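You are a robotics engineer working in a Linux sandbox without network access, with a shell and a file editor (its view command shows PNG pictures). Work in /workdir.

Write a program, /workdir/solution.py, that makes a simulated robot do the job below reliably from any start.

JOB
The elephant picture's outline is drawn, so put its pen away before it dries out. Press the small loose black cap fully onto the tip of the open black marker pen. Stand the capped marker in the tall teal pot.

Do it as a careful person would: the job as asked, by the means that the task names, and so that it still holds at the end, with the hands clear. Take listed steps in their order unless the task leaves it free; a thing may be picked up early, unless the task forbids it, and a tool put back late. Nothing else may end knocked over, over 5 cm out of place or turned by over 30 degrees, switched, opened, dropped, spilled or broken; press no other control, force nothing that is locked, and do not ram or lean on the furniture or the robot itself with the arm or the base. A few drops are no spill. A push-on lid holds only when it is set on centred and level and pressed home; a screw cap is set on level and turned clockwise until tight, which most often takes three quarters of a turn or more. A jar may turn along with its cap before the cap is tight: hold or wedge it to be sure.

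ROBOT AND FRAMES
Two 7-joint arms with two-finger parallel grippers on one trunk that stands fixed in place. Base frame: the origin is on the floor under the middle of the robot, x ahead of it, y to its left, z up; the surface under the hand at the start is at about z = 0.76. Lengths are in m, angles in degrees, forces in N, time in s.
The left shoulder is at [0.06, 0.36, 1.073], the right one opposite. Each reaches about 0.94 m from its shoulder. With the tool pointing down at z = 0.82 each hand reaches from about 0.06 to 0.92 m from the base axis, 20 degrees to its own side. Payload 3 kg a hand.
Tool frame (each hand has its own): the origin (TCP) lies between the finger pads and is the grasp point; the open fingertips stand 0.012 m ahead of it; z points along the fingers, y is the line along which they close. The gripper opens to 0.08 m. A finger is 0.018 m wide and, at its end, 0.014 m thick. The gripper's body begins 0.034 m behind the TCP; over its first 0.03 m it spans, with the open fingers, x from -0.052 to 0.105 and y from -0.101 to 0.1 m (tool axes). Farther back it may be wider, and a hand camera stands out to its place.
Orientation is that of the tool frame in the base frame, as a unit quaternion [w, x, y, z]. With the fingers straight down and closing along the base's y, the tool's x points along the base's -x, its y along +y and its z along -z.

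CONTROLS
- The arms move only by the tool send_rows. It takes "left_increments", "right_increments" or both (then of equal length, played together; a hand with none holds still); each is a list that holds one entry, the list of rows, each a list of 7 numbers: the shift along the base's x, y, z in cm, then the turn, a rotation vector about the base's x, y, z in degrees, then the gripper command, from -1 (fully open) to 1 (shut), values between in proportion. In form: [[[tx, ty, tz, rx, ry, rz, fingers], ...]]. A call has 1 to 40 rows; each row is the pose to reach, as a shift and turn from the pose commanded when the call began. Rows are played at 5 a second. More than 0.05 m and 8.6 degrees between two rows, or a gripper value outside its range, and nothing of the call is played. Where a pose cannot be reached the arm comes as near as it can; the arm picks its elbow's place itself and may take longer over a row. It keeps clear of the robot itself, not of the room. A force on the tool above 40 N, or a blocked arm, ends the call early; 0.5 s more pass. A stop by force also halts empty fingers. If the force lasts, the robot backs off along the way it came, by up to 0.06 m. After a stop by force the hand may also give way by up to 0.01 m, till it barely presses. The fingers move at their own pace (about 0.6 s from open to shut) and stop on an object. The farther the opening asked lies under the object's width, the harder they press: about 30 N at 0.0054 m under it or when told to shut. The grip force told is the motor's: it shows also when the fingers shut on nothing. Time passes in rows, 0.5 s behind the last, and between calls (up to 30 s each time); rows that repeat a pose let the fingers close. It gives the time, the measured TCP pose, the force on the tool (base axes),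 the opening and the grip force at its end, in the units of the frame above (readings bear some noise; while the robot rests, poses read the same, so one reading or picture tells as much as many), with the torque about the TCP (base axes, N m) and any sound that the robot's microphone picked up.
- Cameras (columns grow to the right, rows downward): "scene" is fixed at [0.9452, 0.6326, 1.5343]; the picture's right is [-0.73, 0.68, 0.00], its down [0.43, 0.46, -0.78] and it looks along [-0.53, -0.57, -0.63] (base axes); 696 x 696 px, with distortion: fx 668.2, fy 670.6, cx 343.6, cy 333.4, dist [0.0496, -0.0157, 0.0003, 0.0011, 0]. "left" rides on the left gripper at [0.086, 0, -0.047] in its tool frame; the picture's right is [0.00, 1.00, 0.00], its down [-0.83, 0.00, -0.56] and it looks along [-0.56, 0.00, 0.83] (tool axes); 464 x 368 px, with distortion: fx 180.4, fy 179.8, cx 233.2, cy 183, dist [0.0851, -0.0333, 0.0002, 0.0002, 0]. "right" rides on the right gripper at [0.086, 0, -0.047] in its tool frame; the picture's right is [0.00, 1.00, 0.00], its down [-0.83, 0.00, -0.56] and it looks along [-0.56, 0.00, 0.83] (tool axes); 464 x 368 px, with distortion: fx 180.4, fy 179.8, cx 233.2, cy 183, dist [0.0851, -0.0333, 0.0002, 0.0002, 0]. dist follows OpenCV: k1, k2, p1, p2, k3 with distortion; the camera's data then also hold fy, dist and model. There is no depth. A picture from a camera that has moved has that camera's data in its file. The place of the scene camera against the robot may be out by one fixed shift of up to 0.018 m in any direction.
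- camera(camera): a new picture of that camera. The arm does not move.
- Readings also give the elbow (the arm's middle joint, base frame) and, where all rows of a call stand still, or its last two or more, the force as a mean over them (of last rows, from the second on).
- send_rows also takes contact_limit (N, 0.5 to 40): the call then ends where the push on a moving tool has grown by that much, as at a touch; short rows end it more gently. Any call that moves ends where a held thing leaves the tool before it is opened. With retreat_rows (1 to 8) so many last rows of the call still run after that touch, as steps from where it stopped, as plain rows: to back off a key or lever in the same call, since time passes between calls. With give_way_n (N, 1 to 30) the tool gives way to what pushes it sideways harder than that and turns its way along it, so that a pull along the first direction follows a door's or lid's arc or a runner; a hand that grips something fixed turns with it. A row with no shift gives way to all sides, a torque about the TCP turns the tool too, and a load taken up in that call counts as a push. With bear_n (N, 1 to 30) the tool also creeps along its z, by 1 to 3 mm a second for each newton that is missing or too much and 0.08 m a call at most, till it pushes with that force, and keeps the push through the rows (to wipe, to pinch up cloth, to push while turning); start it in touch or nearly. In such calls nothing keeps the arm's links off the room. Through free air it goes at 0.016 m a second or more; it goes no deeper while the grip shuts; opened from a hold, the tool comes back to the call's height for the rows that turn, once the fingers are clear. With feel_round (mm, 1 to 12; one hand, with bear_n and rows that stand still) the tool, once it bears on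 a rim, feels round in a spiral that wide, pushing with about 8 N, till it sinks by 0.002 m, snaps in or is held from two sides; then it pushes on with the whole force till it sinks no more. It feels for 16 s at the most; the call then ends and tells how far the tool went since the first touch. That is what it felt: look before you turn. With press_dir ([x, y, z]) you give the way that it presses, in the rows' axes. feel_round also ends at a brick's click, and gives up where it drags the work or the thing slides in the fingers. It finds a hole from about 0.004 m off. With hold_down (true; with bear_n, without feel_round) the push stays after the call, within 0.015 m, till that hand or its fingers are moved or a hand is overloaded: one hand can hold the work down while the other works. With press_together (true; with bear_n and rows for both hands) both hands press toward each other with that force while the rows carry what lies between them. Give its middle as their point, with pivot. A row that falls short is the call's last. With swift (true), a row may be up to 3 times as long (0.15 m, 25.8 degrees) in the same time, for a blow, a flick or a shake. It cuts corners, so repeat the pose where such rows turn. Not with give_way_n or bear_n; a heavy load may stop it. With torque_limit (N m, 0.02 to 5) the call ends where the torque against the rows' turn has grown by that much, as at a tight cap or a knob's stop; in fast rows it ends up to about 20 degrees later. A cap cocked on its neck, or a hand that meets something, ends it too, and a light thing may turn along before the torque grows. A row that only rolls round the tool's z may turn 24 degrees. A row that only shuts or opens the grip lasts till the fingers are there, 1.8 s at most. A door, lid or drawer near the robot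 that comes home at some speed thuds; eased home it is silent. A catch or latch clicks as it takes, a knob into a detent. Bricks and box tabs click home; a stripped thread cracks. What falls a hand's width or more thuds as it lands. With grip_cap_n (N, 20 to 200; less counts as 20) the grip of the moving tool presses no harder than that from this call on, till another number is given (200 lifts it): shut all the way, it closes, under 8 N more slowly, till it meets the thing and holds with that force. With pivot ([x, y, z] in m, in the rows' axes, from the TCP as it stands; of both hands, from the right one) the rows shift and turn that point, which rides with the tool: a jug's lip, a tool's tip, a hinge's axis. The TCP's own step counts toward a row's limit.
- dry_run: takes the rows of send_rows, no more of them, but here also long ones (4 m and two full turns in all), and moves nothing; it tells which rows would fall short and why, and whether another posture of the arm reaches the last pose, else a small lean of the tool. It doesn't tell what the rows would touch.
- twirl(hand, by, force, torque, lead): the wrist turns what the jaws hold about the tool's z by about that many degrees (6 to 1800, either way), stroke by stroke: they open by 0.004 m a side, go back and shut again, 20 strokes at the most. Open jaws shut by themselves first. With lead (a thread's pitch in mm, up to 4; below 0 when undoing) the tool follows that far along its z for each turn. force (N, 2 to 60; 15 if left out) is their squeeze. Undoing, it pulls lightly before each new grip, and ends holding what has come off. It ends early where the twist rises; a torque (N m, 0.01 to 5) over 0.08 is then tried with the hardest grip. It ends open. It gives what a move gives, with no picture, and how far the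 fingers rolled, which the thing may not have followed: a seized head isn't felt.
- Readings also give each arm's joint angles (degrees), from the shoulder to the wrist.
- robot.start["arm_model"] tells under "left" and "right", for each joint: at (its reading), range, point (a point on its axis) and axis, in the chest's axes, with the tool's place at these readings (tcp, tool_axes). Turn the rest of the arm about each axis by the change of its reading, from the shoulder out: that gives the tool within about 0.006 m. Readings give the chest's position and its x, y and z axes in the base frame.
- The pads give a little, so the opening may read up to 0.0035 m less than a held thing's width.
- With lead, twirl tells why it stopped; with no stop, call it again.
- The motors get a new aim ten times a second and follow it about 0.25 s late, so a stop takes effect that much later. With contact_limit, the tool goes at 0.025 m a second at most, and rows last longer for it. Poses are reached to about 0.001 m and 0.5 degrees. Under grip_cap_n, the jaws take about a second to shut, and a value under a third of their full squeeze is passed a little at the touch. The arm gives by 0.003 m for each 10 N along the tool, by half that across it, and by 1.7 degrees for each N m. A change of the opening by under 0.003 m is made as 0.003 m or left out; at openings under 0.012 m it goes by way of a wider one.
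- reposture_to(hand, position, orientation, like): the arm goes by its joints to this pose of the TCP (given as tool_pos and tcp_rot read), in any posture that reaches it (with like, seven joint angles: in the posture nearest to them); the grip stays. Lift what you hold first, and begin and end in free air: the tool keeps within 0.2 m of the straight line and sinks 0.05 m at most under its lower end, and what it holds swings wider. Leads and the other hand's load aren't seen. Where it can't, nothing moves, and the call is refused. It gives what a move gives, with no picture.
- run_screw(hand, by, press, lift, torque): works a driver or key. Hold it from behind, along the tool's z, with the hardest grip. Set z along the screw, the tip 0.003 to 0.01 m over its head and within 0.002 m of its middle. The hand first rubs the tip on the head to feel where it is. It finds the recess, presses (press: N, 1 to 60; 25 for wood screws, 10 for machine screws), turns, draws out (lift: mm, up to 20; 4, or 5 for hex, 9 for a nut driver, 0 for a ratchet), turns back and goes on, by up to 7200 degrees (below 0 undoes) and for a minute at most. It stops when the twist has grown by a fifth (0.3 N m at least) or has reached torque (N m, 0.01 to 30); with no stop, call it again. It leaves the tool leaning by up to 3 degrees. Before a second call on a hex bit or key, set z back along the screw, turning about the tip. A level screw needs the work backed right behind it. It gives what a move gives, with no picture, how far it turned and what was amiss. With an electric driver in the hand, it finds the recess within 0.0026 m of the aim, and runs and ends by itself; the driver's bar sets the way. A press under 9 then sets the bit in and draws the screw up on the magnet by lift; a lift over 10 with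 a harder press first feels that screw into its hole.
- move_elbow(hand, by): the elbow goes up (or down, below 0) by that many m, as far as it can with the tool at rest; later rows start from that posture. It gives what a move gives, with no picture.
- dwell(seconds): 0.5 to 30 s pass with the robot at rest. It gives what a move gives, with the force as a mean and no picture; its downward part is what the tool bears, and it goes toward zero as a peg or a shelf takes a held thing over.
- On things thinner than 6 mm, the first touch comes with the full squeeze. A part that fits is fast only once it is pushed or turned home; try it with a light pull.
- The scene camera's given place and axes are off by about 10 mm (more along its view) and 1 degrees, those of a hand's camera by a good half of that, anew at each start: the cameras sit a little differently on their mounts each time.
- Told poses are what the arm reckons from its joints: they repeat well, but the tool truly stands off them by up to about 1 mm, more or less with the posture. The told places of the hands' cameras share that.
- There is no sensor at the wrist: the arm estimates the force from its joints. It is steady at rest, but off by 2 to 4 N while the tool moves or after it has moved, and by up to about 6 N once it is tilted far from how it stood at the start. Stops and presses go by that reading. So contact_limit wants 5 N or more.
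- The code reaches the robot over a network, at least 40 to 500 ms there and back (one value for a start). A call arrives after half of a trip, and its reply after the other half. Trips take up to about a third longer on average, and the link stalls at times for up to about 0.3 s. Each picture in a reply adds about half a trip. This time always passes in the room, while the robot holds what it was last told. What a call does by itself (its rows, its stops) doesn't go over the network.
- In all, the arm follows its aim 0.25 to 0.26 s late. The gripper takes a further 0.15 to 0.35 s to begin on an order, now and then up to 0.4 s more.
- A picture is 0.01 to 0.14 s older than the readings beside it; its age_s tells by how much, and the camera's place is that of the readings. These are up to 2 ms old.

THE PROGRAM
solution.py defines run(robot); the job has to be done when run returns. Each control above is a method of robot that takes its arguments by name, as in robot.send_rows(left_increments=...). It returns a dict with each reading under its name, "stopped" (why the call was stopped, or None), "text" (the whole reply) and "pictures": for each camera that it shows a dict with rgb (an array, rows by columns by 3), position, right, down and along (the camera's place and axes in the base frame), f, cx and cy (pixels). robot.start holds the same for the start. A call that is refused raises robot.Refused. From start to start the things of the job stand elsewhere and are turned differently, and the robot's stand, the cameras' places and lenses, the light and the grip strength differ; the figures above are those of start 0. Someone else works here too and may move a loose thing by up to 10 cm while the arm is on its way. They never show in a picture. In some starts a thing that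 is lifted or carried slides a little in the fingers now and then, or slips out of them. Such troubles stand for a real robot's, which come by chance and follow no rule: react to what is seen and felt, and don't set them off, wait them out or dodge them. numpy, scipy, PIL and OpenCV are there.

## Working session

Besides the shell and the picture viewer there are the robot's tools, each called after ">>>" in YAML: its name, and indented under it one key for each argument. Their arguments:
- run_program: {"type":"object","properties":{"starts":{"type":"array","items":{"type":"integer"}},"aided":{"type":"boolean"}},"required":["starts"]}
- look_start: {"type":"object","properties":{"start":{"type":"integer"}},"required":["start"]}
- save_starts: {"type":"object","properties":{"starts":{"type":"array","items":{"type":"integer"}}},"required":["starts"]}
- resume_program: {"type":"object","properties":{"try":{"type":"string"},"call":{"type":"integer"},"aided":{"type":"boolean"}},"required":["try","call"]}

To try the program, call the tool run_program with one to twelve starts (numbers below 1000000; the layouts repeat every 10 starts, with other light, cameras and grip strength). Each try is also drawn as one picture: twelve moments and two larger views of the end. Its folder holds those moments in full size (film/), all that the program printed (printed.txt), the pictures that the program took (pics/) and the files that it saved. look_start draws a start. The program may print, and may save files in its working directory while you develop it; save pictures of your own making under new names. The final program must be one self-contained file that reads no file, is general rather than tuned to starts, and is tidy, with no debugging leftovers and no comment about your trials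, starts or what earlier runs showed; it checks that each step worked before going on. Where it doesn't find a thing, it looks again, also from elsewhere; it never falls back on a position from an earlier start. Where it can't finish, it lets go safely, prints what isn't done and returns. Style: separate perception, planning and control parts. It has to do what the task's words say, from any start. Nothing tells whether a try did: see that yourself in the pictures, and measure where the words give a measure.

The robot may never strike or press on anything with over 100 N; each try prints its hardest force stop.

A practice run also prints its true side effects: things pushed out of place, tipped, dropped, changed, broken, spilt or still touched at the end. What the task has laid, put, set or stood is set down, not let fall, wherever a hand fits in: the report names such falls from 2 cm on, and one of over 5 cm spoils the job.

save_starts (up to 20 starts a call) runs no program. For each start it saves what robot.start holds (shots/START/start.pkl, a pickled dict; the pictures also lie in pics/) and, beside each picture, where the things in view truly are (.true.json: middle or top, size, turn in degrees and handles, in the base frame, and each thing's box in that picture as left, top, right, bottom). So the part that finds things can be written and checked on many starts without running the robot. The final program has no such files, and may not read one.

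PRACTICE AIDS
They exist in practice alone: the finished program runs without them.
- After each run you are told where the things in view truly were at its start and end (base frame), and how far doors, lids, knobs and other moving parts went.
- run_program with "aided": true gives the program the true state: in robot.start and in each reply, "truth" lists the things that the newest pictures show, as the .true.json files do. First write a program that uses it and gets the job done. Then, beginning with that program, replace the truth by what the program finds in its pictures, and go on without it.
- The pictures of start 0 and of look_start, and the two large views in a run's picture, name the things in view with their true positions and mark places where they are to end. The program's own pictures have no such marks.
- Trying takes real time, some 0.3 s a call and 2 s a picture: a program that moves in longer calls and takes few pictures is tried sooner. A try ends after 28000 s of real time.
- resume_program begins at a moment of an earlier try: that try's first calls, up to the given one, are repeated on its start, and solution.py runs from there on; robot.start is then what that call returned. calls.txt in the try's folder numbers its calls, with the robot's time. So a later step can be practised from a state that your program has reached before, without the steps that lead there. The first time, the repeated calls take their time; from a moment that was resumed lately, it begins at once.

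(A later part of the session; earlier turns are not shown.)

```bash
cd /workdir && wc -l src/*.py dev/*.py && cat mk.sh && cat src/a_head.py src/b_view.py
```

```text
  150 src/a_head.py
  148 src/b_view.py
  374 src/c_rod.py
  244 src/d_plan.py
  125 src/e_ctrl.py
  377 src/f_job.py
   57 src/z_dev.py
   62 dev/ba.py
    9 dev/ba2.py
   49 dev/base0.py
   38 dev/common.py
    4 dev/ls.py
   12 dev/mont.py
   57 dev/padfit.py
    6 dev/t1.py
   18 dev/t10.py
    9 dev/t2.py
   24 dev/t3.py
   24 dev/t4.py
   13 dev/t5.py
   11 dev/t6.py
   11 dev/t7.py
    5 dev/t8.py
   15 dev/t9.py
 1842 total
#!/bin/sh
# ./mk.sh [extra files]: join the parts into solution.py
cd /workdir; cat src/[a-y]_*.py "$@" > solution.py; python3 -m py_compile solution.py && wc -l solution.py
"""Press the loose cap onto the open black marker and stand the marker in the teal pot.

The right hand holds the pen across its fingers, the left hand holds the cap along
them; the two are joined in the air and the left hand stands the marker in the pot.

Parts: geometry, perception, planning, control, the job.  Units: m, degrees, N.
"""
from dataclasses import dataclass
from itertools import product

import cv2
import numpy as np
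from scipy.ndimage import map_coordinates
from scipy.optimize import least_squares
from scipy.spatial.transform import Rotation

MM = 0.001
TABLE = 0.76
UP = np.array([0.0, 0.0, 1.0])
TOOL_X, TOOL_Y, TOOL_Z = np.eye(3)
HANDS = ("left", "right")
PEN_HAND, CAP_HAND = "right", "left"


# ======================================================================== geometry

def unit(v):
    v = np.asarray(v, float)
    return v / np.maximum(np.linalg.norm(v, axis=-1, keepdims=True), 1e-12)


def length(v):
    return float(np.linalg.norm(v))


def turn(rotvec):
    return Rotation.from_rotvec(np.array(rotvec, float), degrees=True).as_matrix()


def rotvec_of(matrix):
    return Rotation.from_matrix(matrix).as_rotvec(degrees=True)


def angle_between(a, b):
    return float(np.degrees(np.arccos(np.clip(unit(a) @ unit(b), -1, 1))))


def swing(a, b):
    """The shortest turn, as a rotation vector, that takes direction a to b."""
    return unit(np.cross(a, b)) * angle_between(a, b)


def heading(azimuth, elevation=0.0):
    az, el = np.radians(azimuth), np.radians(elevation)
    return np.stack([np.cos(az) * np.cos(el), np.sin(az) * np.cos(el), np.sin(el) + 0 * az], axis=-1)


def azimuth_of(v):
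    return float(np.degrees(np.arctan2(v[1], v[0])))


def frame(z, x):
    """Axes with the given z, and x as near as can be to the given one."""
    z = unit(z)
    x = unit(x - z * (z @ x))
    return np.column_stack([x, np.cross(z, x), z])


def at_height(point, z):
    return np.array([point[0], point[1], z])


@dataclass
class Pose:
    p: np.ndarray
    R: np.ndarray

    def __mul__(self, other):
        return Pose(self.apply(other.p), self.R @ other.R)

    def apply(self, points):
        return points @ self.R.T + self.p

    def inverse(self):
        return Pose(-self.p @ self.R, self.R.T)

    def shifted(self, by):
        return Pose(self.p + by, self.R)

    def at_height(self, z):
        return Pose(at_height(self.p, z), self.R)


@dataclass(frozen=True)
class Shape:
    """The dark body of a round thing: radii at stations along its axis."""
    name: str
    stations: tuple
    radii: tuple
    plain: tuple    # the stretch that bears no label
    clip: tuple     # the stretch along which a clip may widen one side
    front: float    # station of the tip, of the mouth or of the cap's top

    def radius(self, station):
        return np.interp(station, self.stations, self.radii)


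def shape_in_mm(name, profile, plain, front, clip=(0, 0)):
    parts = [*np.array(profile).T, plain, clip]
    return Shape(name, *(tuple(np.array(part) * MM) for part in parts), front * MM)


BARREL = [(-65.5, 3.6), (-64.5, 4.1), (-60, 4.1), (-59, 4.75), (31.5, 4.75)]
PEN = shape_in_mm("pen", BARREL + [(32.5, 4.1), (46.5, 4.1), (55.5, 2.6), (56.5, 2.0)],
                  (34, 50), 65.5)
CAP = shape_in_mm("cap", [(-21, 4.3), (-19.5, 5.3), (21, 5.3)], (-16, 16), 21, clip=(-18, 18))
MARKER = shape_in_mm("capped marker", BARREL + [(32.5, 5.3), (72.5, 5.3), (74, 4.3)],
                     (36, 68), 74, clip=(35, 71))
CLIP_HEIGHT = 2.8 * MM
POT_RADIUS, POT_HEIGHT = 37 * MM, 100 * MM


@dataclass
class Rod:
    """A shape in its place; the axis points to its front."""
    shape: Shape
    centre: np.ndarray
    axis: np.ndarray
    clip: np.ndarray = None     # the line across the axis on which a clip lies, if known

    def point(self, station):
        return self.centre + np.multiply.outer(station, self.axis)

    def moved(self, pose):
        return Rod(self.shape, pose.apply(self.centre), pose.R @ self.axis)

    def reversed(self):
        """End for end, with the dark body in the same place."""
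        return Rod(self.shape, self.point(self.shape.stations[0] + self.shape.stations[-1]),
                   -self.axis)

    @property
    def front(self):
        return self.point(self.shape.front)

    @property
    def upright(self):
        return abs(self.axis[2]) > 0.7


# ====================================================================== perception

def told_pose(picture):
    axes = np.column_stack([picture["right"], picture["down"], picture["along"]])
    return Pose(np.array(picture["position"], float), Rotation.from_matrix(axes).as_matrix())


def sample(layer, pixels):
    return map_coordinates(layer, [pixels[..., 1], pixels[..., 0]], order=1, mode="nearest")


class View:
    """A picture and the pose of its camera; from a hand, also the tool's pose and opening."""

    def __init__(self, picture, camera, tool=None, opening=None):
        self.camera, self.tool, self.opening = camera, tool, opening
        self.focal = np.array([picture["f"], picture.get("fy", picture["f"])])
        self.middle = np.array([picture["cx"], picture["cy"]])
        self.distortion = picture.get("dist", [0.0] * 5)
        rgb = cv2.GaussianBlur(picture["rgb"].astype(np.float32), (0, 0), 0.6)
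        self.grey = rgb.mean(axis=2)
        self.log_grey = np.log(self.grey + 10)
        self.log_peak = np.log(rgb.max(axis=2) + 10)
        log_rgb = np.log(rgb + 10)
        self.teal = log_rgb[..., 1:].mean(axis=2) - log_rgb[..., 0]
        self.contrast = cv2.morphologyEx(log_rgb, cv2.MORPH_GRADIENT, np.ones((5, 5))).max(axis=2)

    def lens(self, local):
        """Pixels of points that are given in the camera's axes."""
        k1, k2, p1, p2 = self.distortion[:4]
        depth = np.maximum(local[..., 2], 1e-4)
        u, v = local[..., 0] / depth, local[..., 1] / depth
        r2 = np.minimum(u * u + v * v, 3.0)
        gain = 1 + k1 * r2 + k2 * r2 * r2
        bent = np.stack([u * gain + 2 * p1 * u * v + p2 * (r2 + 2 * u * u),
                         v * gain + 2 * p2 * u * v + p1 * (r2 + 2 * v * v)], axis=-1)
        return bent * self.focal + self.middle

    def project(self, points):
        return self.lens((points - self.camera.p) @ self.camera.R)

    def read(self, layer, points):
        return sample(layer, self.project(points))

    def pixel_size(self, points):
        return ((points - self.camera.p) @ self.camera.R[:, 2]) / self.focal[0]

    def shows(self, points, margin=2):
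        """Which points lie in the picture and are clear of the camera's own fingers."""
        pixels = self.project(points)
        size = np.array(self.grey.shape[::-1])
        seen = ((pixels >= margin) & (pixels <= size - 1 - margin)).all(axis=-1)
        if self.tool is None:
            return seen
        into_tool = self.tool.inverse()
        eye = into_tool.apply(self.camera.p)
        rays = into_tool.apply(points) - eye
        crossing = eye + rays * ((9 * MM - eye[0]) / np.minimum(rays[..., :1], -1e-6))
        over_tips = crossing[..., 2] > 14 * MM
        far_side = crossing[..., 1] + 0.25 * (crossing[..., 1] - eye[1])
        in_gap = np.maximum(abs(crossing[..., 1]), abs(far_side)) < self.opening / 2 - 8 * MM
        return seen & (over_tips | in_gap)

    def edges(self, pixels, normals, reach):
        """The strongest step from dark to light along each normal, and its contrast."""
        steps = np.arange(-reach - 1, reach + 1.01, 0.25)
        profile = sample(self.grey, pixels[:, None] + normals[:, None] * steps[:, None])
        rise, steps = profile[:, 8:] - profile[:, :-8], steps[4:-4]
        best, height = steps[rise.argmax(axis=1)], rise.max(axis=1)
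        weight = np.maximum(rise - 0.6 * height[:, None], 0) * (abs(steps - best[:, None]) < 1.6)
        offset = weight @ steps / np.maximum(weight.sum(axis=1), 1e-9)
        return pixels + normals * offset[:, None], height * (abs(best) < reach)


def image_normals(pixels, ahead, outside):
    """Unit normals of outlines that run from pixels to ahead, pointing toward outside."""
    tangent = unit(ahead - pixels)
    outward = outside - pixels
    return unit(outward - tangent * (outward * tangent).sum(axis=-1, keepdims=True))


class HandCamera:
    """Finds where a hand's camera truly sits from the dark finger pads in its pictures."""

    # Outline of a pad in the tool's axes; y is counted from the pad's gripping face.
    PAD = np.array([[9, 2, 10.7], [9, 9.25, 10.7], [9, 9.22, -3.54],
                    [-5.8, 7.2, -5.54], [-5.8, 2, -5.54]]) * MM

    def __init__(self, picture, tool):
        self.told_mount = tool.inverse() * told_pose(picture)
        self.mount = self.told_mount

    def view(self, picture, opening):
        tool = told_pose(picture) * self.told_mount.inverse()
        return View(picture, tool * self.mount, tool, opening)

    def _pad_outline(self, view):
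        corners = self.PAD + [0, view.opening / 2, 0]
        sides = np.repeat(np.diff(corners, axis=0), 5, axis=0)
        share = np.tile(np.linspace(0.2, 0.8, 5), len(corners) - 1)[:, None]
        points = np.repeat(corners[:-1], 5, axis=0) + sides * share
        mirror = np.array([1, -1, 1])
        points, sides = np.r_[points, points * mirror], np.r_[sides, -sides * mirror]
        into_camera = self.mount.inverse()
        pixels = view.lens(into_camera.apply(points))
        tangent = unit(view.lens(into_camera.apply(points + 0.01 * sides)) - pixels)
        return points, pixels, np.column_stack([tangent[:, 1], -tangent[:, 0]])

    def _mount(self, change):
        return Pose(self.told_mount.p + change[:3] * MM, turn(change[3:]) @ self.told_mount.R)

    def calibrate(self, views):
        """Fit the mount to views of the empty hand; returns the share of the outline found."""
        self.mount = self.told_mount
        shifts = np.array(list(product(np.arange(-24, 25, 2.0), repeat=3)))
        contrast = 0
        for view in views:
            points, _, normals = self._pad_outline(view)
            pixels = view.lens((points - self.mount.p - shifts[:, None] * MM) @ self.mount.R)
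            step = (sample(view.log_grey, pixels + 3 * normals)
                    - sample(view.log_grey, pixels - 3 * normals))
            contrast = contrast + np.clip(step, -0.5, 0.5).mean(axis=1)
        change = np.r_[shifts[np.argmax(contrast)], 0, 0, 0]
        for reach in (4, 3, 2):
            self.mount, found = self._mount(change), []
            for view in views:
                points, pixels, normals = self._pad_outline(view)
                edges, height = view.edges(pixels, normals, reach)
                found.append((view, points[height > 12], edges[height > 12], normals[height > 12]))

            def misfit(x):
                into_camera = self._mount(x).inverse()
                return np.concatenate([((view.lens(into_camera.apply(points)) - edges) * normals)
                                       .sum(axis=1) for view, points, edges, normals in found])

            change = least_squares(lambda x: np.r_[soften(misfit(x), 0.4), x[3:] / 0.15],
                                   change).x
        self.mount = self._mount(change)
        for view in views:
            view.camera = view.tool * self.mount
        return np.sum(abs(misfit(change)) < 0.7) / (40 * len(views))


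def soften(errors, scale):
    """Residuals whose squares make a Cauchy loss."""
    return np.sign(errors) * scale * np.sqrt(np.log1p((errors / scale) ** 2))
```

```bash
cd /workdir && cat src/c_rod.py
```

```text
def outline_points(eye, shape, centre, axis, stations):
    """A rod's silhouette as seen from eye: points, outward directions and directions along it.

    First come the two flanks at the stations, then five points on the rear and on the front.
    Centres and axes may be given in rows, for many poses at once.
    """
    centre, axis = centre[..., None, :], axis[..., None, :]

    def dot(a, b):
        return (a * b).sum(axis=-1, keepdims=True)

    to_eye = eye - centre - axis * dot(eye - centre, axis)
    toward = unit(to_eye)
    across = np.cross(axis, toward)
    radii = shape.radius(stations)[:, None]
    sine = np.minimum(radii / np.maximum(dot(to_eye, toward), 1e-6), 0.9)
    parts = []
    for side in (-1, 1):
        outward = side * across * np.sqrt(1 - sine ** 2) + toward * sine
        parts.append((centre + stations[:, None] * axis + radii * outward, outward, axis + 0 * outward))
    arc = np.radians([-50, -25, 0, 25, 50])[:, None]
    for end, station in ((-1, shape.stations[0]), (1, shape.stations[-1])):
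        middle = centre + station * axis
        far = np.where(end * dot(eye - middle, axis) > 0, -toward, toward)
        rim = middle + shape.radius(station) * (np.cos(arc) * far + np.sin(arc) * across)
        parts.append((rim, end * axis + 0 * rim, np.cos(arc) * across - np.sin(arc) * far))
    return [np.concatenate(part, axis=-2) for part in zip(*parts)]


def outline_stations(shape, span):
    """Stations within a span, close together near the ends."""
    first, last = shape.stations[0], shape.stations[-1]
    near_end = np.array([1, 1.7, 2.4]) * MM
    stations = np.r_[first + 0.6 * MM + near_end, np.arange(first + 5 * MM, last - 4 * MM, 2 * MM),
                     last - near_end]
    return stations[(stations >= span[0]) & (stations <= span[1])]


class Outline:
    """The edges that one view shows of a rod, looked for near the given pose."""

    def __init__(self, view, rod, bulges, reach, span):
        shape = rod.shape
        self.view, self.stations = view, outline_stations(shape, span)
        on_clip = (self.stations > shape.clip[0]) & (self.stations < shape.clip[1])
        self.on_clip = np.r_[np.kron(np.eye(2), on_clip[:, None]), np.zeros((10, 2))]
        points, outward, along = self._points(rod, bulges)
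        pixels = view.project(points)
        self.normals = image_normals(pixels, view.project(points + MM * along),
                                     view.project(points + MM * outward))
        width = 2 * max(shape.radii) / abs(float(view.pixel_size(rod.centre)))
        self.edges, height = view.edges(pixels, self.normals, min(reach, 0.6 * width + 1))
        ends = [span[0] <= shape.stations[i] <= span[1] for i in (0, -1)]
        wanted = np.r_[np.ones(2 * len(self.stations), bool), np.repeat(ends, 5)]
        self.seen = wanted & view.shows(points, margin=3)
        self.found = self.seen & (height > 8)

    def _points(self, rod, bulges):
        points, outward, along = outline_points(self.view.camera.p, rod.shape, rod.centre,
                                                rod.axis, self.stations)
        return points + (self.on_clip @ bulges)[:, None] * outward, outward, along

    def misfit(self, rod, bulges):
        pixels = self.view.project(self._points(rod, bulges)[0])
        return ((pixels - self.edges) * self.normals).sum(axis=1)


def clip_line(views, rod, widenings):
    """The line across the rod on which a clip explains how much wider each view shows it."""
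    lines = heading(np.arange(0, 180, 5)) @ frame(rod.axis, TOOL_X + 0.1 * TOOL_Y + UP).T
    across = np.array([unit(np.cross(rod.axis, rod.centre - view.camera.p)) for view in views])
    expected = np.maximum(6.9 * abs(lines @ across.T) - 4.1, 0)
    weights = np.exp(-((expected - widenings / MM) ** 2).sum(axis=1) / 0.5) + 1e-12
    return np.linalg.eigh((lines.T * weights) @ lines)[1][:, -1]


def fit_rod(views, guess, prior, reaches=(5, 3, 2), span=(-1, 1)):
    """Fit a rod's pose to its edges.  prior(rod) gives further residuals, in deviations.

    Returns the rod and, for each view, the share of its outline that lies on an edge.
    """
    tilts = frame(guess.axis, np.eye(3)[np.argmin(abs(guess.axis))])[:, :2]
    has_clip = guess.shape is not PEN

    def unpack(x):
        rod = Rod(guess.shape, guess.centre + x[:3] * MM, unit(guess.axis + tilts @ np.radians(x[3:5])))
        return rod, x[5:].reshape(-1, 2) * MM if has_clip else np.zeros((len(views), 2))

    def residuals(x):
        rod, bulges = unpack(x)
        errors = [soften(o.misfit(rod, b), 0.15 * reach + 0.3)[o.found]
                  for o, b in zip(outlines, bulges)]
        return np.concatenate(errors + [prior(rod), x[:5] / 30, x[5:] / 5])

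    count = 2 * len(views) * has_clip
    x = np.r_[np.zeros(5), np.full(count, 0.5)]
    bounds = (np.r_[np.full(5, -np.inf), np.zeros(count)],
              np.r_[np.full(5, np.inf), np.full(count, CLIP_HEIGHT / MM)])
    for reach in reaches:
        rod, bulges = unpack(x)
        outlines = [Outline(view, rod, b, reach, span) for view, b in zip(views, bulges)]
        x = least_squares(residuals, x, bounds=bounds, max_nfev=20, ftol=1e-4).x
    rod, bulges = unpack(x)
    if has_clip:
        rod.clip = clip_line(views, rod, bulges.sum(axis=1))
    return rod, [np.sum(o.found & (abs(o.misfit(rod, b)) < 1.3)) / max(o.seen.sum(), 12)
                 for o, b in zip(outlines, bulges)]


def edge_scores(view, shape, centres, axes, span=(-1, 1)):
    """For each pose, the mean step from dark to light across the rod's outline."""
    stations = outline_stations(shape, span)[::2]
    points, outward, _ = outline_points(view.camera.p, shape, centres, axes, stations)
    pixels = view.project(points)
    normals = 1.3 * unit(view.project(points + MM * outward) - pixels)
    step = sample(view.log_grey, pixels + normals) - sample(view.log_grey, pixels - normals)
    ends = [span[0] <= shape.stations[i] <= span[1] for i in (0, -1)]
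    weights = np.r_[np.ones(2 * len(stations)), np.repeat(ends, 5)]
    return (np.clip(step, -0.2, 0.7) * view.shows(points)) @ weights / weights.sum()


def settle_on_table(view, rod):
    """The pose near a lying rod's at which its outline follows the view's edges best."""
    across = np.cross(UP, rod.axis)
    for scale in (1.0, 0.4):
        grid = np.array(list(product(range(-3, 4), range(-4, 5), range(-3, 4)))) * scale
        centres = rod.centre + (2.5 * grid[:, :1] * rod.axis + 1.2 * grid[:, 1:2] * across) * MM
        axes = unit(rod.axis + grid[:, 2:] * across * 1.2 * MM / rod.shape.front)
        best = np.argmax(edge_scores(view, rod.shape, centres, axes))
        rod = Rod(rod.shape, centres[best], axes[best])
    return rod


def front_lead(view, rod):
    """How much more the rod's front looks like the front than its rear does; 0 if undecided.

    The front is darker, having no label; the pen's front is also the narrower end.
    """
    across = unit(np.cross(rod.axis, rod.centre - view.camera.p))
    ends = (rod, rod.reversed())
    offsets = np.arange(-8, 8.1, 0.5)[:, None, None] * MM * across

    def darkness(end, stations):
        points = end.point(stations) + offsets
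        level = view.read(view.grey, points)
        outside = 0.5 * (level[:3].mean(axis=0) + level[-3:].mean(axis=0))
        return np.clip(1 - level / outside, 0, 1) if view.shows(points[16]).all() else None

    tips = [darkness(end, rod.shape.stations[-1] - np.array([2, 3, 4, 5]) * MM) for end in ends]
    necks = [darkness(end, np.linspace(*rod.shape.plain, 8)) for end in ends]
    if any(part is None for part in tips + necks):
        return 0.0
    widths = [tip.sum() / max(tip.max(axis=0).mean(), 0.05) + 1 for tip in tips]
    fills = [neck[10:23].mean() + 0.02 for neck in necks]
    narrower = np.log(widths[1] / widths[0])
    return float(np.log(fills[0] / fills[1]) * 0.5 + (narrower if rod.shape is PEN else -narrower))


def resting_height(shape, upright):
    return TABLE + (-shape.stations[0] if upright else max(shape.radii))


def on_table(rod):
    """Prior for a rod that lies or stands on the table, or on something flat on it."""
    rise = (rod.centre[2] - resting_height(rod.shape, rod.upright)) / (1.5 * MM)
    lean = rod.axis[:2] if rod.upright else [rod.axis[2], 0.0]
    return np.r_[rise, np.degrees(lean) / 0.5]


def rod_scores(view, shape, centres, axes):
    """How well the view bears out a dark rod at each of the poses, from 0 to 1."""
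    first, last = shape.stations[0], shape.stations[-1]
    stations = np.linspace(first + 5 * MM, last - 4 * MM, 5 if shape is CAP else 14)
    plain = (stations >= shape.plain[0]) & (stations <= shape.plain[1])
    sight = unit(centres - view.camera.p)
    across = unit(np.cross(axes, sight))[:, None]
    middles = centres[:, None] + stations[:, None] * axes[:, None]
    radii = shape.radius(stations)[:, None]
    blur = 1.5 * view.pixel_size(centres)[:, None, None] + (3 if shape is CAP else 1.5) * MM
    seen = view.shows(middles)

    def darker(dark, light, full=0.5):
        return np.clip((light - dark) / full, 0, 1)

    core = np.stack([view.read(view.log_peak, middles + k * radii * across)
                     for k in (-0.75, -0.45, 0, 0.45, 0.75)])
    dark = np.where(plain, np.maximum(core[:2].min(axis=0), core[3:].min(axis=0)), core.min(axis=0))
    beside = [view.read(view.log_peak, middles + k * (radii + blur) * across) for k in (-1, 1)]
    full = np.where(plain, 0.55, 0.4)
    flanks = seen * 0.5 * (darker(dark, np.minimum(*beside), full)
                           + darker(dark, np.mean(beside, axis=0), full))
    score = flanks.sum(axis=1) / np.maximum(seen.sum(axis=1), 0.8 * len(stations))
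    score *= np.sqrt(flanks[:, plain].mean(axis=1))

    tone = np.median(dark[:, plain], axis=1)
    lengthwise = unit(axes - sight * (sight * axes).sum(axis=1, keepdims=True))
    slant = abs((sight * axes).sum(axis=1, keepdims=True))
    ends = []
    for sign, station in ((-1, first), (1, shape.front)):
        past = slant * shape.radius(station) + blur[:, 0] + MM
        point = centres + station * axes + sign * past * lengthwise
        ends.append(np.where(view.shows(point), darker(tone, view.read(view.log_grey, point)), 0.6))
    score *= 0.3 + 0.7 * np.minimum(*ends)

    coloured = seen & (core[2] - view.read(view.log_grey, middles) > 0.42)
    score *= np.where(coloured.sum(axis=1) > 1, 0.3, 1.0)
    if shape is not CAP:
        label = darker(tone[:, None], core[1:4].max(axis=0))[:, ~plain].mean(axis=1)
        score *= 0.65 + 0.35 * np.minimum(2 * label, 1)
    return score


def rod_score(view, rod):
    return float(rod_scores(view, rod.shape, rod.centre[None], rod.axis[None])[0])


def level_grid(near, radius, step, height):
    steps = np.arange(-radius, radius, step)
    x, y = np.meshgrid(near[0] + steps, near[1] + steps, indexing="ij")
    return np.stack([x, y, np.full_like(x, height)], axis=-1)


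def dark_spots(view, near, radius, height):
    """Points at this height at which the view shows something dark and narrow."""
    points = level_grid(near, radius, 2.5 * MM, height)
    level = view.read(view.log_peak, points)
    darkness = cv2.morphologyEx(level, cv2.MORPH_BLACKHAT, np.ones((15, 15)))
    hollow = level <= cv2.blur(level, (5, 5))
    sharp = (view.pixel_size(points) < 2.8 * MM) & (unit(points - view.camera.p)[..., 2] < -0.45)
    return points[(darkness > 0.35) & hollow & sharp & view.shows(points)]


def find_rods(view, shape, near, radius, limit=3):
    """The likeliest poses of a shape on the table around a point, as (score, rod), best first."""
    if shape is CAP:
        postures = [heading(np.arange(0, 180, 10)), -UP[None]]
    else:
        postures = [heading(np.arange(0, 360, 3))]
    found = []
    for ways in postures:
        spots = dark_spots(view, near, radius, resting_height(shape, abs(ways[0, 2]) > 0.5))
        spots, axes = np.repeat(spots, len(ways), axis=0), np.tile(ways, (len(spots), 1))
        centres = spots - np.mean(shape.plain) * axes
        ends = [view.read(view.log_peak, centres + station * axes) for station in shape.plain]
        keep = np.maximum(*ends) < view.read(view.log_peak, spots) + 0.6
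        centres, axes = centres[keep], axes[keep]
        scores = np.concatenate([[]] + [rod_scores(view, shape, centres[i:i + 8000], axes[i:i + 8000])
                                        for i in range(0, len(centres), 8000)])
        for _ in range(limit):
            if not scores.size or scores.max() < 0.25:
                break
            best = np.argmax(scores)
            found.append((float(scores[best]), Rod(shape, centres[best], axes[best])))
            alike = np.linalg.norm(centres - centres[best], axis=1) < 0.03
            scores[alike & (axes @ axes[best] > (-2 if shape is CAP else 0))] = 0
    return sorted(found, key=lambda item: -item[0])


def ranked_places(found, views):
    """The distinct places of found rods, the ones that the views bear out best first."""
    def support(item):
        score, rod = item
        others = [max(rod_score(view, Rod(rod.shape, rod.centre + shift, rod.axis))
                      for shift in level_grid([0, 0], 4 * MM, 4 * MM - 1e-9, 0).reshape(-1, 3))
                  for view in views if view.shows(rod.centre)]
        return 0.5 * (score + np.mean(others or [score]))

    places = []
    for score, rod in sorted(found, key=support, reverse=True):
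        if score > 0.4 and all(length(rod.centre - place) > 0.05 for place in places):
            places.append(rod.centre)
    return places


def fit_on_table(view, guess):
    """The rod near a guess in one close view, the right way round, and its share of edges."""
    if guess.upright:
        rod, shares = fit_rod([view], guess, on_table)
        return rod, shares[0]
    rod = settle_on_table(view, guess)
    if rod.shape is not CAP and front_lead(view, rod) < 0:
        rod = settle_on_table(view, rod.reversed())
    rod, shares = fit_rod([view], rod, on_table, (3, 2))
    return rod, shares[0]


def confirm_rod(views, shape, near, radius):
    """The rod on the table in the last of these close views, or None.

    One view cannot tell a standing cap from a lying one, so an earlier view has to agree.
    """
    best, best_quality = None, 0.0
    for _, guess in find_rods(views[-1], shape, near, radius):
        first, share = fit_on_table(views[-1], guess)
        if share < 0.5:
            continue
        groups = [[view, views[-1]] for view in views[:-1]] if shape is CAP else [views[-1:]]
        for group in groups:
            rod, shares = fit_rod(group, first, on_table, (5, 3, 2) if shape is CAP else (2,))
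            scores = [rod_score(view, rod) for view in group]
            quality = np.mean(shares) * np.mean(scores)
            resting = np.all(abs(on_table(rod)) < 6)
            if resting and min(shares) > 0.55 and min(scores) > 0.4 and quality > best_quality:
                best, best_quality = rod, quality
    return best


def fit_held(views, tool, hold, span):
    """Measure how a rod lies between the fingers, starting from how it was thought to lie.

    Returns the rod in the tool's frame and the least share of its outline that a view bore out.
    """
    into_tool = tool.inverse()

    def between_pads(rod):
        held = rod.moved(into_tool)
        return np.array([(held.centre[1] - hold.centre[1]) / (2 * MM), np.degrees(held.axis[1]) / 2])

    best, best_shares = hold, [0.0]
    for slide, pivot in product((0, 7 * MM, -7 * MM), (0, 7, -7, 15, -15)):
        slid = Rod(hold.shape, hold.point(slide), hold.axis)
        guess = slid.moved(tool * Pose(np.zeros(3), turn([0, pivot, 0])))
        rod, shares = fit_rod(views, guess, between_pads, (12, 6, 3, 2), span)
        if sum(shares) > sum(best_shares):
            best, best_shares = rod.moved(into_tool), shares
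        if min(best_shares) > 0.7:
            break
    return best, min(best_shares)


POT_SCORE = 0.42


def find_pot(view, near, radius):
    """The middle of the pot's rim, a thin teal ring, as (score, point)."""
    step, border = 2 * MM, 25
    points = level_grid(near, radius + border * step, step, TABLE + POT_HEIGHT)
    teal = view.read(view.teal, points)
    seen = view.shows(points) & (view.pixel_size(points) < 2.8 * MM)
    size = len(points) - 2 * border

    def around(layer, angle, distance):
        i, j = border + np.rint(heading(angle)[:2] * distance / step).astype(int)
        return layer[i:i + size, j:j + size]

    ring, inner, outer = cv2.dilate(teal, np.ones((2, 2)), anchor=(0, 0)), 0, 0
    for angle in range(0, 360, 10):
        rim, shown = around(ring, angle, POT_RADIUS), around(seen, angle, POT_RADIUS)
        inner = inner + shown * np.clip((rim - around(teal, angle, 0.75 * POT_RADIUS)) / 0.12, -1, 1)
        outer = outer + shown * np.clip((rim - around(teal, angle, 1.3 * POT_RADIUS)) / 0.25, 0, 1)
    scores = cv2.blur(np.maximum(inner, 0) * outer / 36 ** 2, (2, 2))
    i, j = np.unravel_index(np.argmax(scores), scores.shape)
    return float(scores[i, j]), points[i + border, j + border]


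def clutter(views, patches, rod):
    """For each patch of table points, how much of it shows edges of other things than the rod.

    The newest view that shows a patch counts; a patch that none shows is taken as full.
    """
    result = np.full(len(patches), np.nan)
    for view in reversed(views):
        todo = np.flatnonzero(np.isnan(result))
        points = patches[todo]
        seen = view.shows(points) & (view.pixel_size(points) < 2.2 * MM)
        busy = np.clip((view.contrast - 0.25) / 0.5, 0, 1)
        ends = view.project(rod.point(np.array([rod.shape.stations[0], rod.shape.front])))
        width = 14 * MM / max(float(view.pixel_size(rod.centre)), 1e-4) + 9
        cv2.line(busy, *map(tuple, np.clip(ends, -2000, 2000).astype(int).tolist()), 0, int(width))
        shown = seen.mean(axis=1) > 0.9
        result[todo[shown]] = (view.read(busy, points) * seen).mean(axis=1)[shown]
    return np.nan_to_num(result, nan=1.0)
```

```bash
cd /workdir && cat src/d_plan.py src/e_ctrl.py
```

```text
# ======================================================================== planning

SHOULDERS = {"left": np.array([0.06, 0.36, 1.073]), "right": np.array([0.06, -0.36, 1.073])}
MID_TWIST = {"left": -45.0, "right": 45.0}      # middle of the last joint's range
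FINGERTIP = 12.2 * MM                           # ahead of the TCP
TRAVEL = TABLE + 0.16                           # TCP height that clears the pot
HOME_DEPTH = 33.5 * MM                          # of the pen's tip in the closed cap
PEN_GRIP = -22 * MM                             # stations of the TCP for the join
CAP_GRIP = -9 * MM
CAP_IN_HAND = Rod(CAP, -CAP_GRIP * TOOL_Z, TOOL_Z)


def other(hand):
    return "left" if hand == "right" else "right"


def outward(hand, point):
    return unit(at_height(point - SHOULDERS[hand], 0))


def tool_down(point, x):
    return Pose(np.array(point, float), frame(-UP, x))


def tilt_and_yaw(pose):
    tilt = swing(-UP, pose.R[:, 2])
    return tilt, azimuth_of(turn(-tilt) @ pose.R[:, 0])


def twist_of(hand, pose):
    """The tool's turn from where its x points back to the shoulder, within the joint's range."""
    twist = tilt_and_yaw(pose)[1] - azimuth_of(-outward(hand, pose.p))
    return (twist - MID_TWIST[hand] + 180) % 360 - 180 + MID_TWIST[hand]


def overreach(hand, pose):
    """How much too far from the shoulder the wrist would be; negative within reach."""
    z = pose.R[:, 2]
    flange = pose.p - 0.21 * z - SHOULDERS[hand]
    along = flange @ z
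    return np.hypot(along, length(flange - along * z) - 0.088) - 0.712


def reachable(hand, pose):
    near_trunk = pose.p[0] < 0.25
    twisted = abs(twist_of(hand, pose) - MID_TWIST[hand]) > 152
    return overreach(hand, pose) < 0 and not near_trunk and not twisted


def path(hand, start, goal, count):
    """Poses along a straight line that turn the way round which the wrist allows."""
    (tilt, yaw), (goal_tilt, _) = tilt_and_yaw(start), tilt_and_yaw(goal)
    sweep = (twist_of(hand, goal) - twist_of(hand, start)
             + azimuth_of(outward(hand, goal.p)) - azimuth_of(outward(hand, start.p)))
    return [Pose(start.p + t * (goal.p - start.p),
                 turn(tilt + t * (goal_tilt - tilt)) @ frame(-UP, heading(yaw + t * sweep)))
            for t in np.linspace(0, 1, count + 1)[1:]]


def rows_needed(hand, start, goal, step):
    poses = [start] + path(hand, start, goal, 24)
    angle = max(length(rotvec_of(b.R @ a.R.T)) for a, b in zip(poses, poses[1:])) * 24
    return max(1, int(np.ceil(length(goal.p - start.p) / step)), int(np.ceil(angle / 7.5)))


def rest_pose(hand, loaded):
    side = 1 if hand == "left" else -1
    if loaded:
        return tool_down([0.58, 0.33 * side, TRAVEL], -TOOL_X)
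    return tool_down([0.52, 0.42 * side, TABLE + 0.26], -TOOL_X)


def lookouts():
    """Hands and poses from which, one after another, the whole table is seen."""
    spots = [(0.42, 0.2), (0.50, -0.18), (0.66, -0.1), (0.62, 0.25), (0.62, -0.42),
             (0.36, -0.12), (0.38, -0.45), (0.45, 0.48), (0.72, 0.1)]
    return [("left" if y > 0 else "right", tool_down([x, y, TABLE + 0.29], -TOOL_X))
            for x, y in spots]


def viewpoints(hand, point, height, spread):
    """Two poses from which the hand's camera sees a point obliquely, from two sides."""
    poses = []
    for side in (spread, -spread):
        back = turn(side * UP) @ -outward(hand, point)
        pose = tool_down(at_height(point + 0.025 * back, height), back)
        excess = max(overreach(hand, pose) + 0.01, 0)
        poses.append(pose.shifted(-excess * outward(hand, pose.p)))
    return poses


def pot_gap(pose, pot):
    """Level distance between the pot's wall and the body of a hand that points down."""
    if pot is None:
        return 1.0
    x, y, _ = pose.inverse().apply(at_height(pot, pose.p[2]))
    palm = np.hypot(max(abs(x) - 0.04, 0), max(abs(y) - 0.105, 0))
    camera = np.hypot(max(abs(x - 0.027) - 0.08, 0), max(abs(y) - 0.025, 0))
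    return min(palm, camera) - POT_RADIUS


def patch(pose, xs, ys):
    """Table points under a tool, on a grid given in mm along its level x and y."""
    x = unit(at_height(pose.R[:, 0], 0))
    grid = np.array(list(product(xs, ys))) * MM
    return at_height(pose.p, TABLE) + grid[:, :1] * x + grid[:, 1:] * np.cross(UP, x)


def ready_to_join(hand, hold):
    """Whether a rod is held so that the two hands can meet without touching."""
    grip = -hold.centre @ hold.axis
    if hold.shape is CAP:
        aligned = min(angle_between(hold.axis, way) for way in (TOOL_Z, TOOL_X)) < 18
        return hand == CAP_HAND and aligned and -19 * MM < grip < -3 * MM
    front = hold.point(PEN.front)
    camera = np.array([[0.105, 0, -0.034], [0.105, 0, -0.064]])
    overhang = np.max((camera - front) @ hold.axis)
    aligned = angle_between(hold.axis, TOOL_X) < 14
    return hand == PEN_HAND and aligned and overhang < 22 * MM and grip > -40 * MM


def grasp_poses(rod):
    """Ways to take a rod off the table, as (tool pose, cost)."""
    if rod.upright:
        for yaw, lean in product(range(0, 360, 15), (0, -15, -25)):
            axes = frame(-UP, heading(yaw)) @ turn(lean * TOOL_Y)
            yield Pose(rod.point(CAP_GRIP), axes), abs(lean) / 50
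        return
    stations = [CAP_GRIP, 0] if rod.shape is CAP else np.array([-22, -27, -8, 4, 16, 38, -45]) * MM
    for station, sign, lean in product(stations, (1, -1), (0, 15, -15, 28)):
        axes = frame(-UP, sign * rod.axis) @ turn(-lean * TOOL_Y)
        drop = FINGERTIP * np.cos(np.radians(lean)) + 8 * MM * abs(np.sin(np.radians(lean)))
        point = at_height(rod.point(station), rod.centre[2] - max(rod.shape.radii) + drop)
        yield Pose(point, axes), abs(lean) / 50 + abs(station) + 0.03 * (sign < 0)


def plan_grasp(rod, views, pot, tolerance):
    """The best hand and pose to take a rod with: fit for the join if there is room for that."""
    options = [(hand, pose, cost) for pose, cost in grasp_poses(rod) for hand in HANDS
               if reachable(hand, pose) and pot_gap(pose, pot) > 8 * MM]
    if not options:
        return None
    sides = np.r_[np.arange(-40, -9, 4), np.arange(12, 41, 4)]
    crowding = clutter(views, np.array([patch(pose, range(-10, 11, 5), sides)
                                        for _, pose, _ in options]), rod)
    taker = CAP_HAND if rod.shape is CAP else PEN_HAND
    costs = []
    for (hand, pose, cost), crowd in zip(options, crowding):
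        hold = rod.moved(pose.inverse())
        final = ready_to_join(hand, hold) and pose.R[2, 2] < -0.99 and crowd < tolerance
        costs.append(cost + 2 * crowd - 2 * final + 0.8 * (hand != taker)
                     + 10 * max(0.03 - pot_gap(pose, pot), 0)
                     + abs(twist_of(hand, pose) - 0.5 * MID_TWIST[hand]) / 2000)
    return options[int(np.argmin(costs))][:2]


def follow(pose, old, new):
    """The pose moved along the table as the rod was."""
    yaw = 0 if new.upright else azimuth_of(new.axis) - azimuth_of(old.axis)
    rotation = turn(yaw * UP)
    point = new.centre + rotation @ (pose.p - old.centre)
    return Pose(at_height(point, pose.p[2]), rotation @ pose.R)


def holding_pose(hold, rod, tool_side, world_side):
    """The tool pose that brings a held rod to a place, with a tool direction toward one side."""
    axes = frame(rod.axis, world_side) @ frame(hold.axis, tool_side).T
    return Pose(rod.centre - axes @ hold.centre, axes)


def plan_set_down(hand, hold, tool, views, pot):
    """A pose that puts a held rod on a clear spot where its own hand can take it well."""
    shape, now = hold.shape, hold.moved(tool)
    taker = CAP_HAND if shape is CAP else PEN_HAND
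    standing = shape is CAP and abs(hold.axis[2]) > 0.7
    options = []
    for spot in level_grid([0.58, 0.0], 0.36, 0.02, resting_height(shape, standing)).reshape(-1, 3):
        if not 0.48 < spot[0] < 0.78:
            continue
        back = -outward(taker, spot)
        if standing:
            rod = Rod(shape, spot, -UP)
            pose, next_pose = holding_pose(hold, rod, TOOL_X, tool.R[:, 0]), tool_down(spot, back)
        else:
            rod = Rod(shape, spot, back)
            pose = holding_pose(hold, rod, TOOL_Z, -UP)
            next_pose = tool_down(rod.point(PEN_GRIP - 0.025), back)
        if (reachable(hand, pose) and reachable(taker, next_pose)
                and min(pot_gap(pose, pot), pot_gap(next_pose, pot)) > 0.03):
            options.append((pose, rod))
    if not options:
        return None
    half = 40 if shape is CAP else 85
    patches = np.array([patch(tool_down(rod.centre, -TOOL_X if standing else rod.axis),
                              range(-half, half + 1, 5), range(-50, 51, 5)) for _, rod in options])
    distances = np.array([length((rod.centre - now.centre)[:2]) for _, rod in options])
    return options[int(np.argmin(8 * clutter(views, patches, now) + distances))]


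@dataclass
class Meeting:
    """Where the pen's tip is held for the join, and how the pen points."""
    tip: np.ndarray
    axis: np.ndarray

    @property
    def below(self):
        return frame(self.axis, -UP)[:, 0]

    @property
    def beside(self):
        return np.cross(self.below, self.axis)

    def pen_pose(self, hold):
        rod = Rod(hold.shape, self.tip - PEN.front * self.axis, self.axis)
        return holding_pose(hold, rod, TOOL_Z, self.below)

    def cap_pose(self, hold, pen, depth):
        """The pose that holds the cap on the pen's axis, with the tip this deep in it."""
        rod = Rod(CAP, pen.point(PEN.front - depth + CAP.front), -pen.axis)
        return holding_pose(hold, rod, TOOL_Y, -self.below)


def plan_meetings(cap_across, pot):
    """Meetings for the two hands, best first: those that keep the pot out of the cameras' way."""
    azimuths = (180, 165) if cap_across else (135, 115, 155)
    meetings = [Meeting(np.array([x, y, TABLE + 0.2]), heading(azimuth, 50))
                for azimuth in azimuths for x, y in ((0.58, -0.05), (0.60, -0.16), (0.62, 0.04))]

    def cost(meeting):
        sight = unit(meeting.below + 0.25 * meeting.beside - 0.12 * meeting.axis)
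        line = meeting.tip + np.outer(np.linspace(0.1, 0.2, 5), sight / -sight[2])
        gap = 1.0 if pot is None else np.linalg.norm((line - pot)[:, :2], axis=1).min()
        return 30 * max(0.09 - gap, 0) + 0.05 * next(i for i, m in enumerate(meetings) if m is meeting)

    return sorted(meetings, key=cost)


def pot_pose(hold, pot, height):
    """The pose that holds the marker upright over the pot's middle, its rear end at this height."""
    rod = Rod(MARKER, at_height(pot, height - MARKER.stations[0]), UP)
    return holding_pose(hold, rod, TOOL_X, turn(-40 * UP) @ -outward(CAP_HAND, pot))


# ========================================================================= control

class Setback(Exception):
    """A step went wrong; the job can go on from how things are now."""


class GiveUp(Exception):
    """The job cannot be finished."""


class Body:
    """The two arms, what their hands hold, and the cameras."""

    def __init__(self, robot):
        self.robot, self.reading = robot, robot.start
        self.aim = {hand: self.pose(hand) for hand in HANDS}
        self.gap = {hand: self.opening(hand) for hand in HANDS}
        self.held = dict.fromkeys(HANDS)        # rods in their tools' frames
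        self.dropped = []                       # rods where they were last held
        pictures = robot.start["pictures"]
        self.cameras = {hand: HandCamera(pictures[hand], self.pose(hand)) for hand in HANDS}
        self.first_views = {hand: self.cameras[hand].view(pictures[hand], self.opening(hand))
                            for hand in HANDS}

    def pose(self, hand):
        w, x, y, z = self.reading[hand + "_tcp_rot"]
        return Pose(np.array(self.reading[hand + "_tool_pos"], float),
                    Rotation.from_quat([x, y, z, w]).as_matrix())

    def opening(self, hand):
        return self.reading[hand + "_opening"]

    def force(self, hand):
        return np.array(self.reading[hand + "_ft_force"], float)

    def heard(self, sound):
        return any("heard" in line and sound in line for line in self.reading["text"].splitlines())

    def load(self, hand):
        """The held rod in the base frame."""
        return self.held[hand].moved(self.pose(hand))

    def look(self, name):
        picture = self.robot.camera(camera=name)["pictures"][name]
        if name == "scene":
            return View(picture, told_pose(picture))
        return self.cameras[name].view(picture, self.opening(name))

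    def _play(self, paths, options):
        """One call of rows; returns why it stopped, or None."""
        rows = {}
        for hand, poses in paths.items():
            start, fingers = self.aim[hand], float(np.clip(1 - self.gap[hand] / 0.04, -1, 1))
            rows[hand + "_increments"] = [[
                (100 * (pose.p - start.p)).tolist() + rotvec_of(pose.R @ start.R.T).tolist()
                + [fingers] for pose in poses]]
        try:
            self.reading = self.robot.send_rows(**rows, **options)
        except self.robot.Refused as refusal:
            raise Setback(f"a move was refused ({refusal})") from refusal
        stopped = self.reading["stopped"]
        astray = stopped or "bear_n" in options or "out of reach" in self.reading["text"]
        for hand, poses in paths.items():
            self.aim[hand] = self.pose(hand) if astray else poses[-1]
        self._check_loads()
        return stopped

    def _check_loads(self):
        lost = [hand for hand in HANDS if self.held[hand] and self.opening(hand) < 5 * MM]
        for hand in lost:
            self.dropped.append(self.load(hand))
            self.held[hand] = None
        if lost:
            raise Setback(f"the {self.dropped[-1].shape.name} slipped out of the fingers")

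    def run(self, goals, step=0.035, rest=0, **options):
        """Move hands together on straight lines; returns why they stopped early, or None."""
        count = max(rows_needed(hand, self.aim[hand], goal, step) for hand, goal in goals.items())
        paths = {hand: path(hand, self.aim[hand], goal, count) + [goal] * rest
                 for hand, goal in goals.items()}
        for first in range(0, count + rest, 40):
            stopped = self._play({h: poses[first:first + 40] for h, poses in paths.items()}, options)
            if stopped:
                return stopped
        return None

    def move(self, hand, goal, step=0.035, rest=0):
        """Move through free air, and check that the hand got there."""
        stopped = self.run({hand: goal}, step, rest)
        reached = self.pose(hand)
        if stopped or length(reached.p - goal.p) > 8 * MM:
            self.aim[hand] = reached
            raise Setback(f"the {hand} hand did not get where it should ({stopped or 'out of reach'})")

    def touch(self, hand, goal, step=5 * MM, limit=6):
        """Move slowly; returns whether the hand met something on the way."""
        return self.run({hand: goal}, step, contact_limit=limit) is not None

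    def rise(self, hand, height):
        if self.aim[hand].p[2] < height - 5 * MM:
            self.run({hand: self.aim[hand].at_height(height)}, step=0.025)

    def travel(self, hand, goal, height=TRAVEL):
        """Up to a safe height, across, and down to the goal."""
        self.rise(hand, height)
        if goal.p[2] < height - 5 * MM:
            self.move(hand, goal.at_height(height))
        self.move(hand, goal)

    def fingers(self, hand, gap):
        self.gap[hand] = gap
        self.run({hand: self.aim[hand]}, rest=2)

    def grip(self, hand, hold, widths):
        """Shut the fingers; returns whether they stopped on something of the right width."""
        self.fingers(hand, 0)
        if widths[0] < self.opening(hand) < widths[1]:
            self.held[hand] = hold
        return self.held[hand] is not None

    def release(self, hand, gap):
        self.held[hand] = None
        self.fingers(hand, gap)
```

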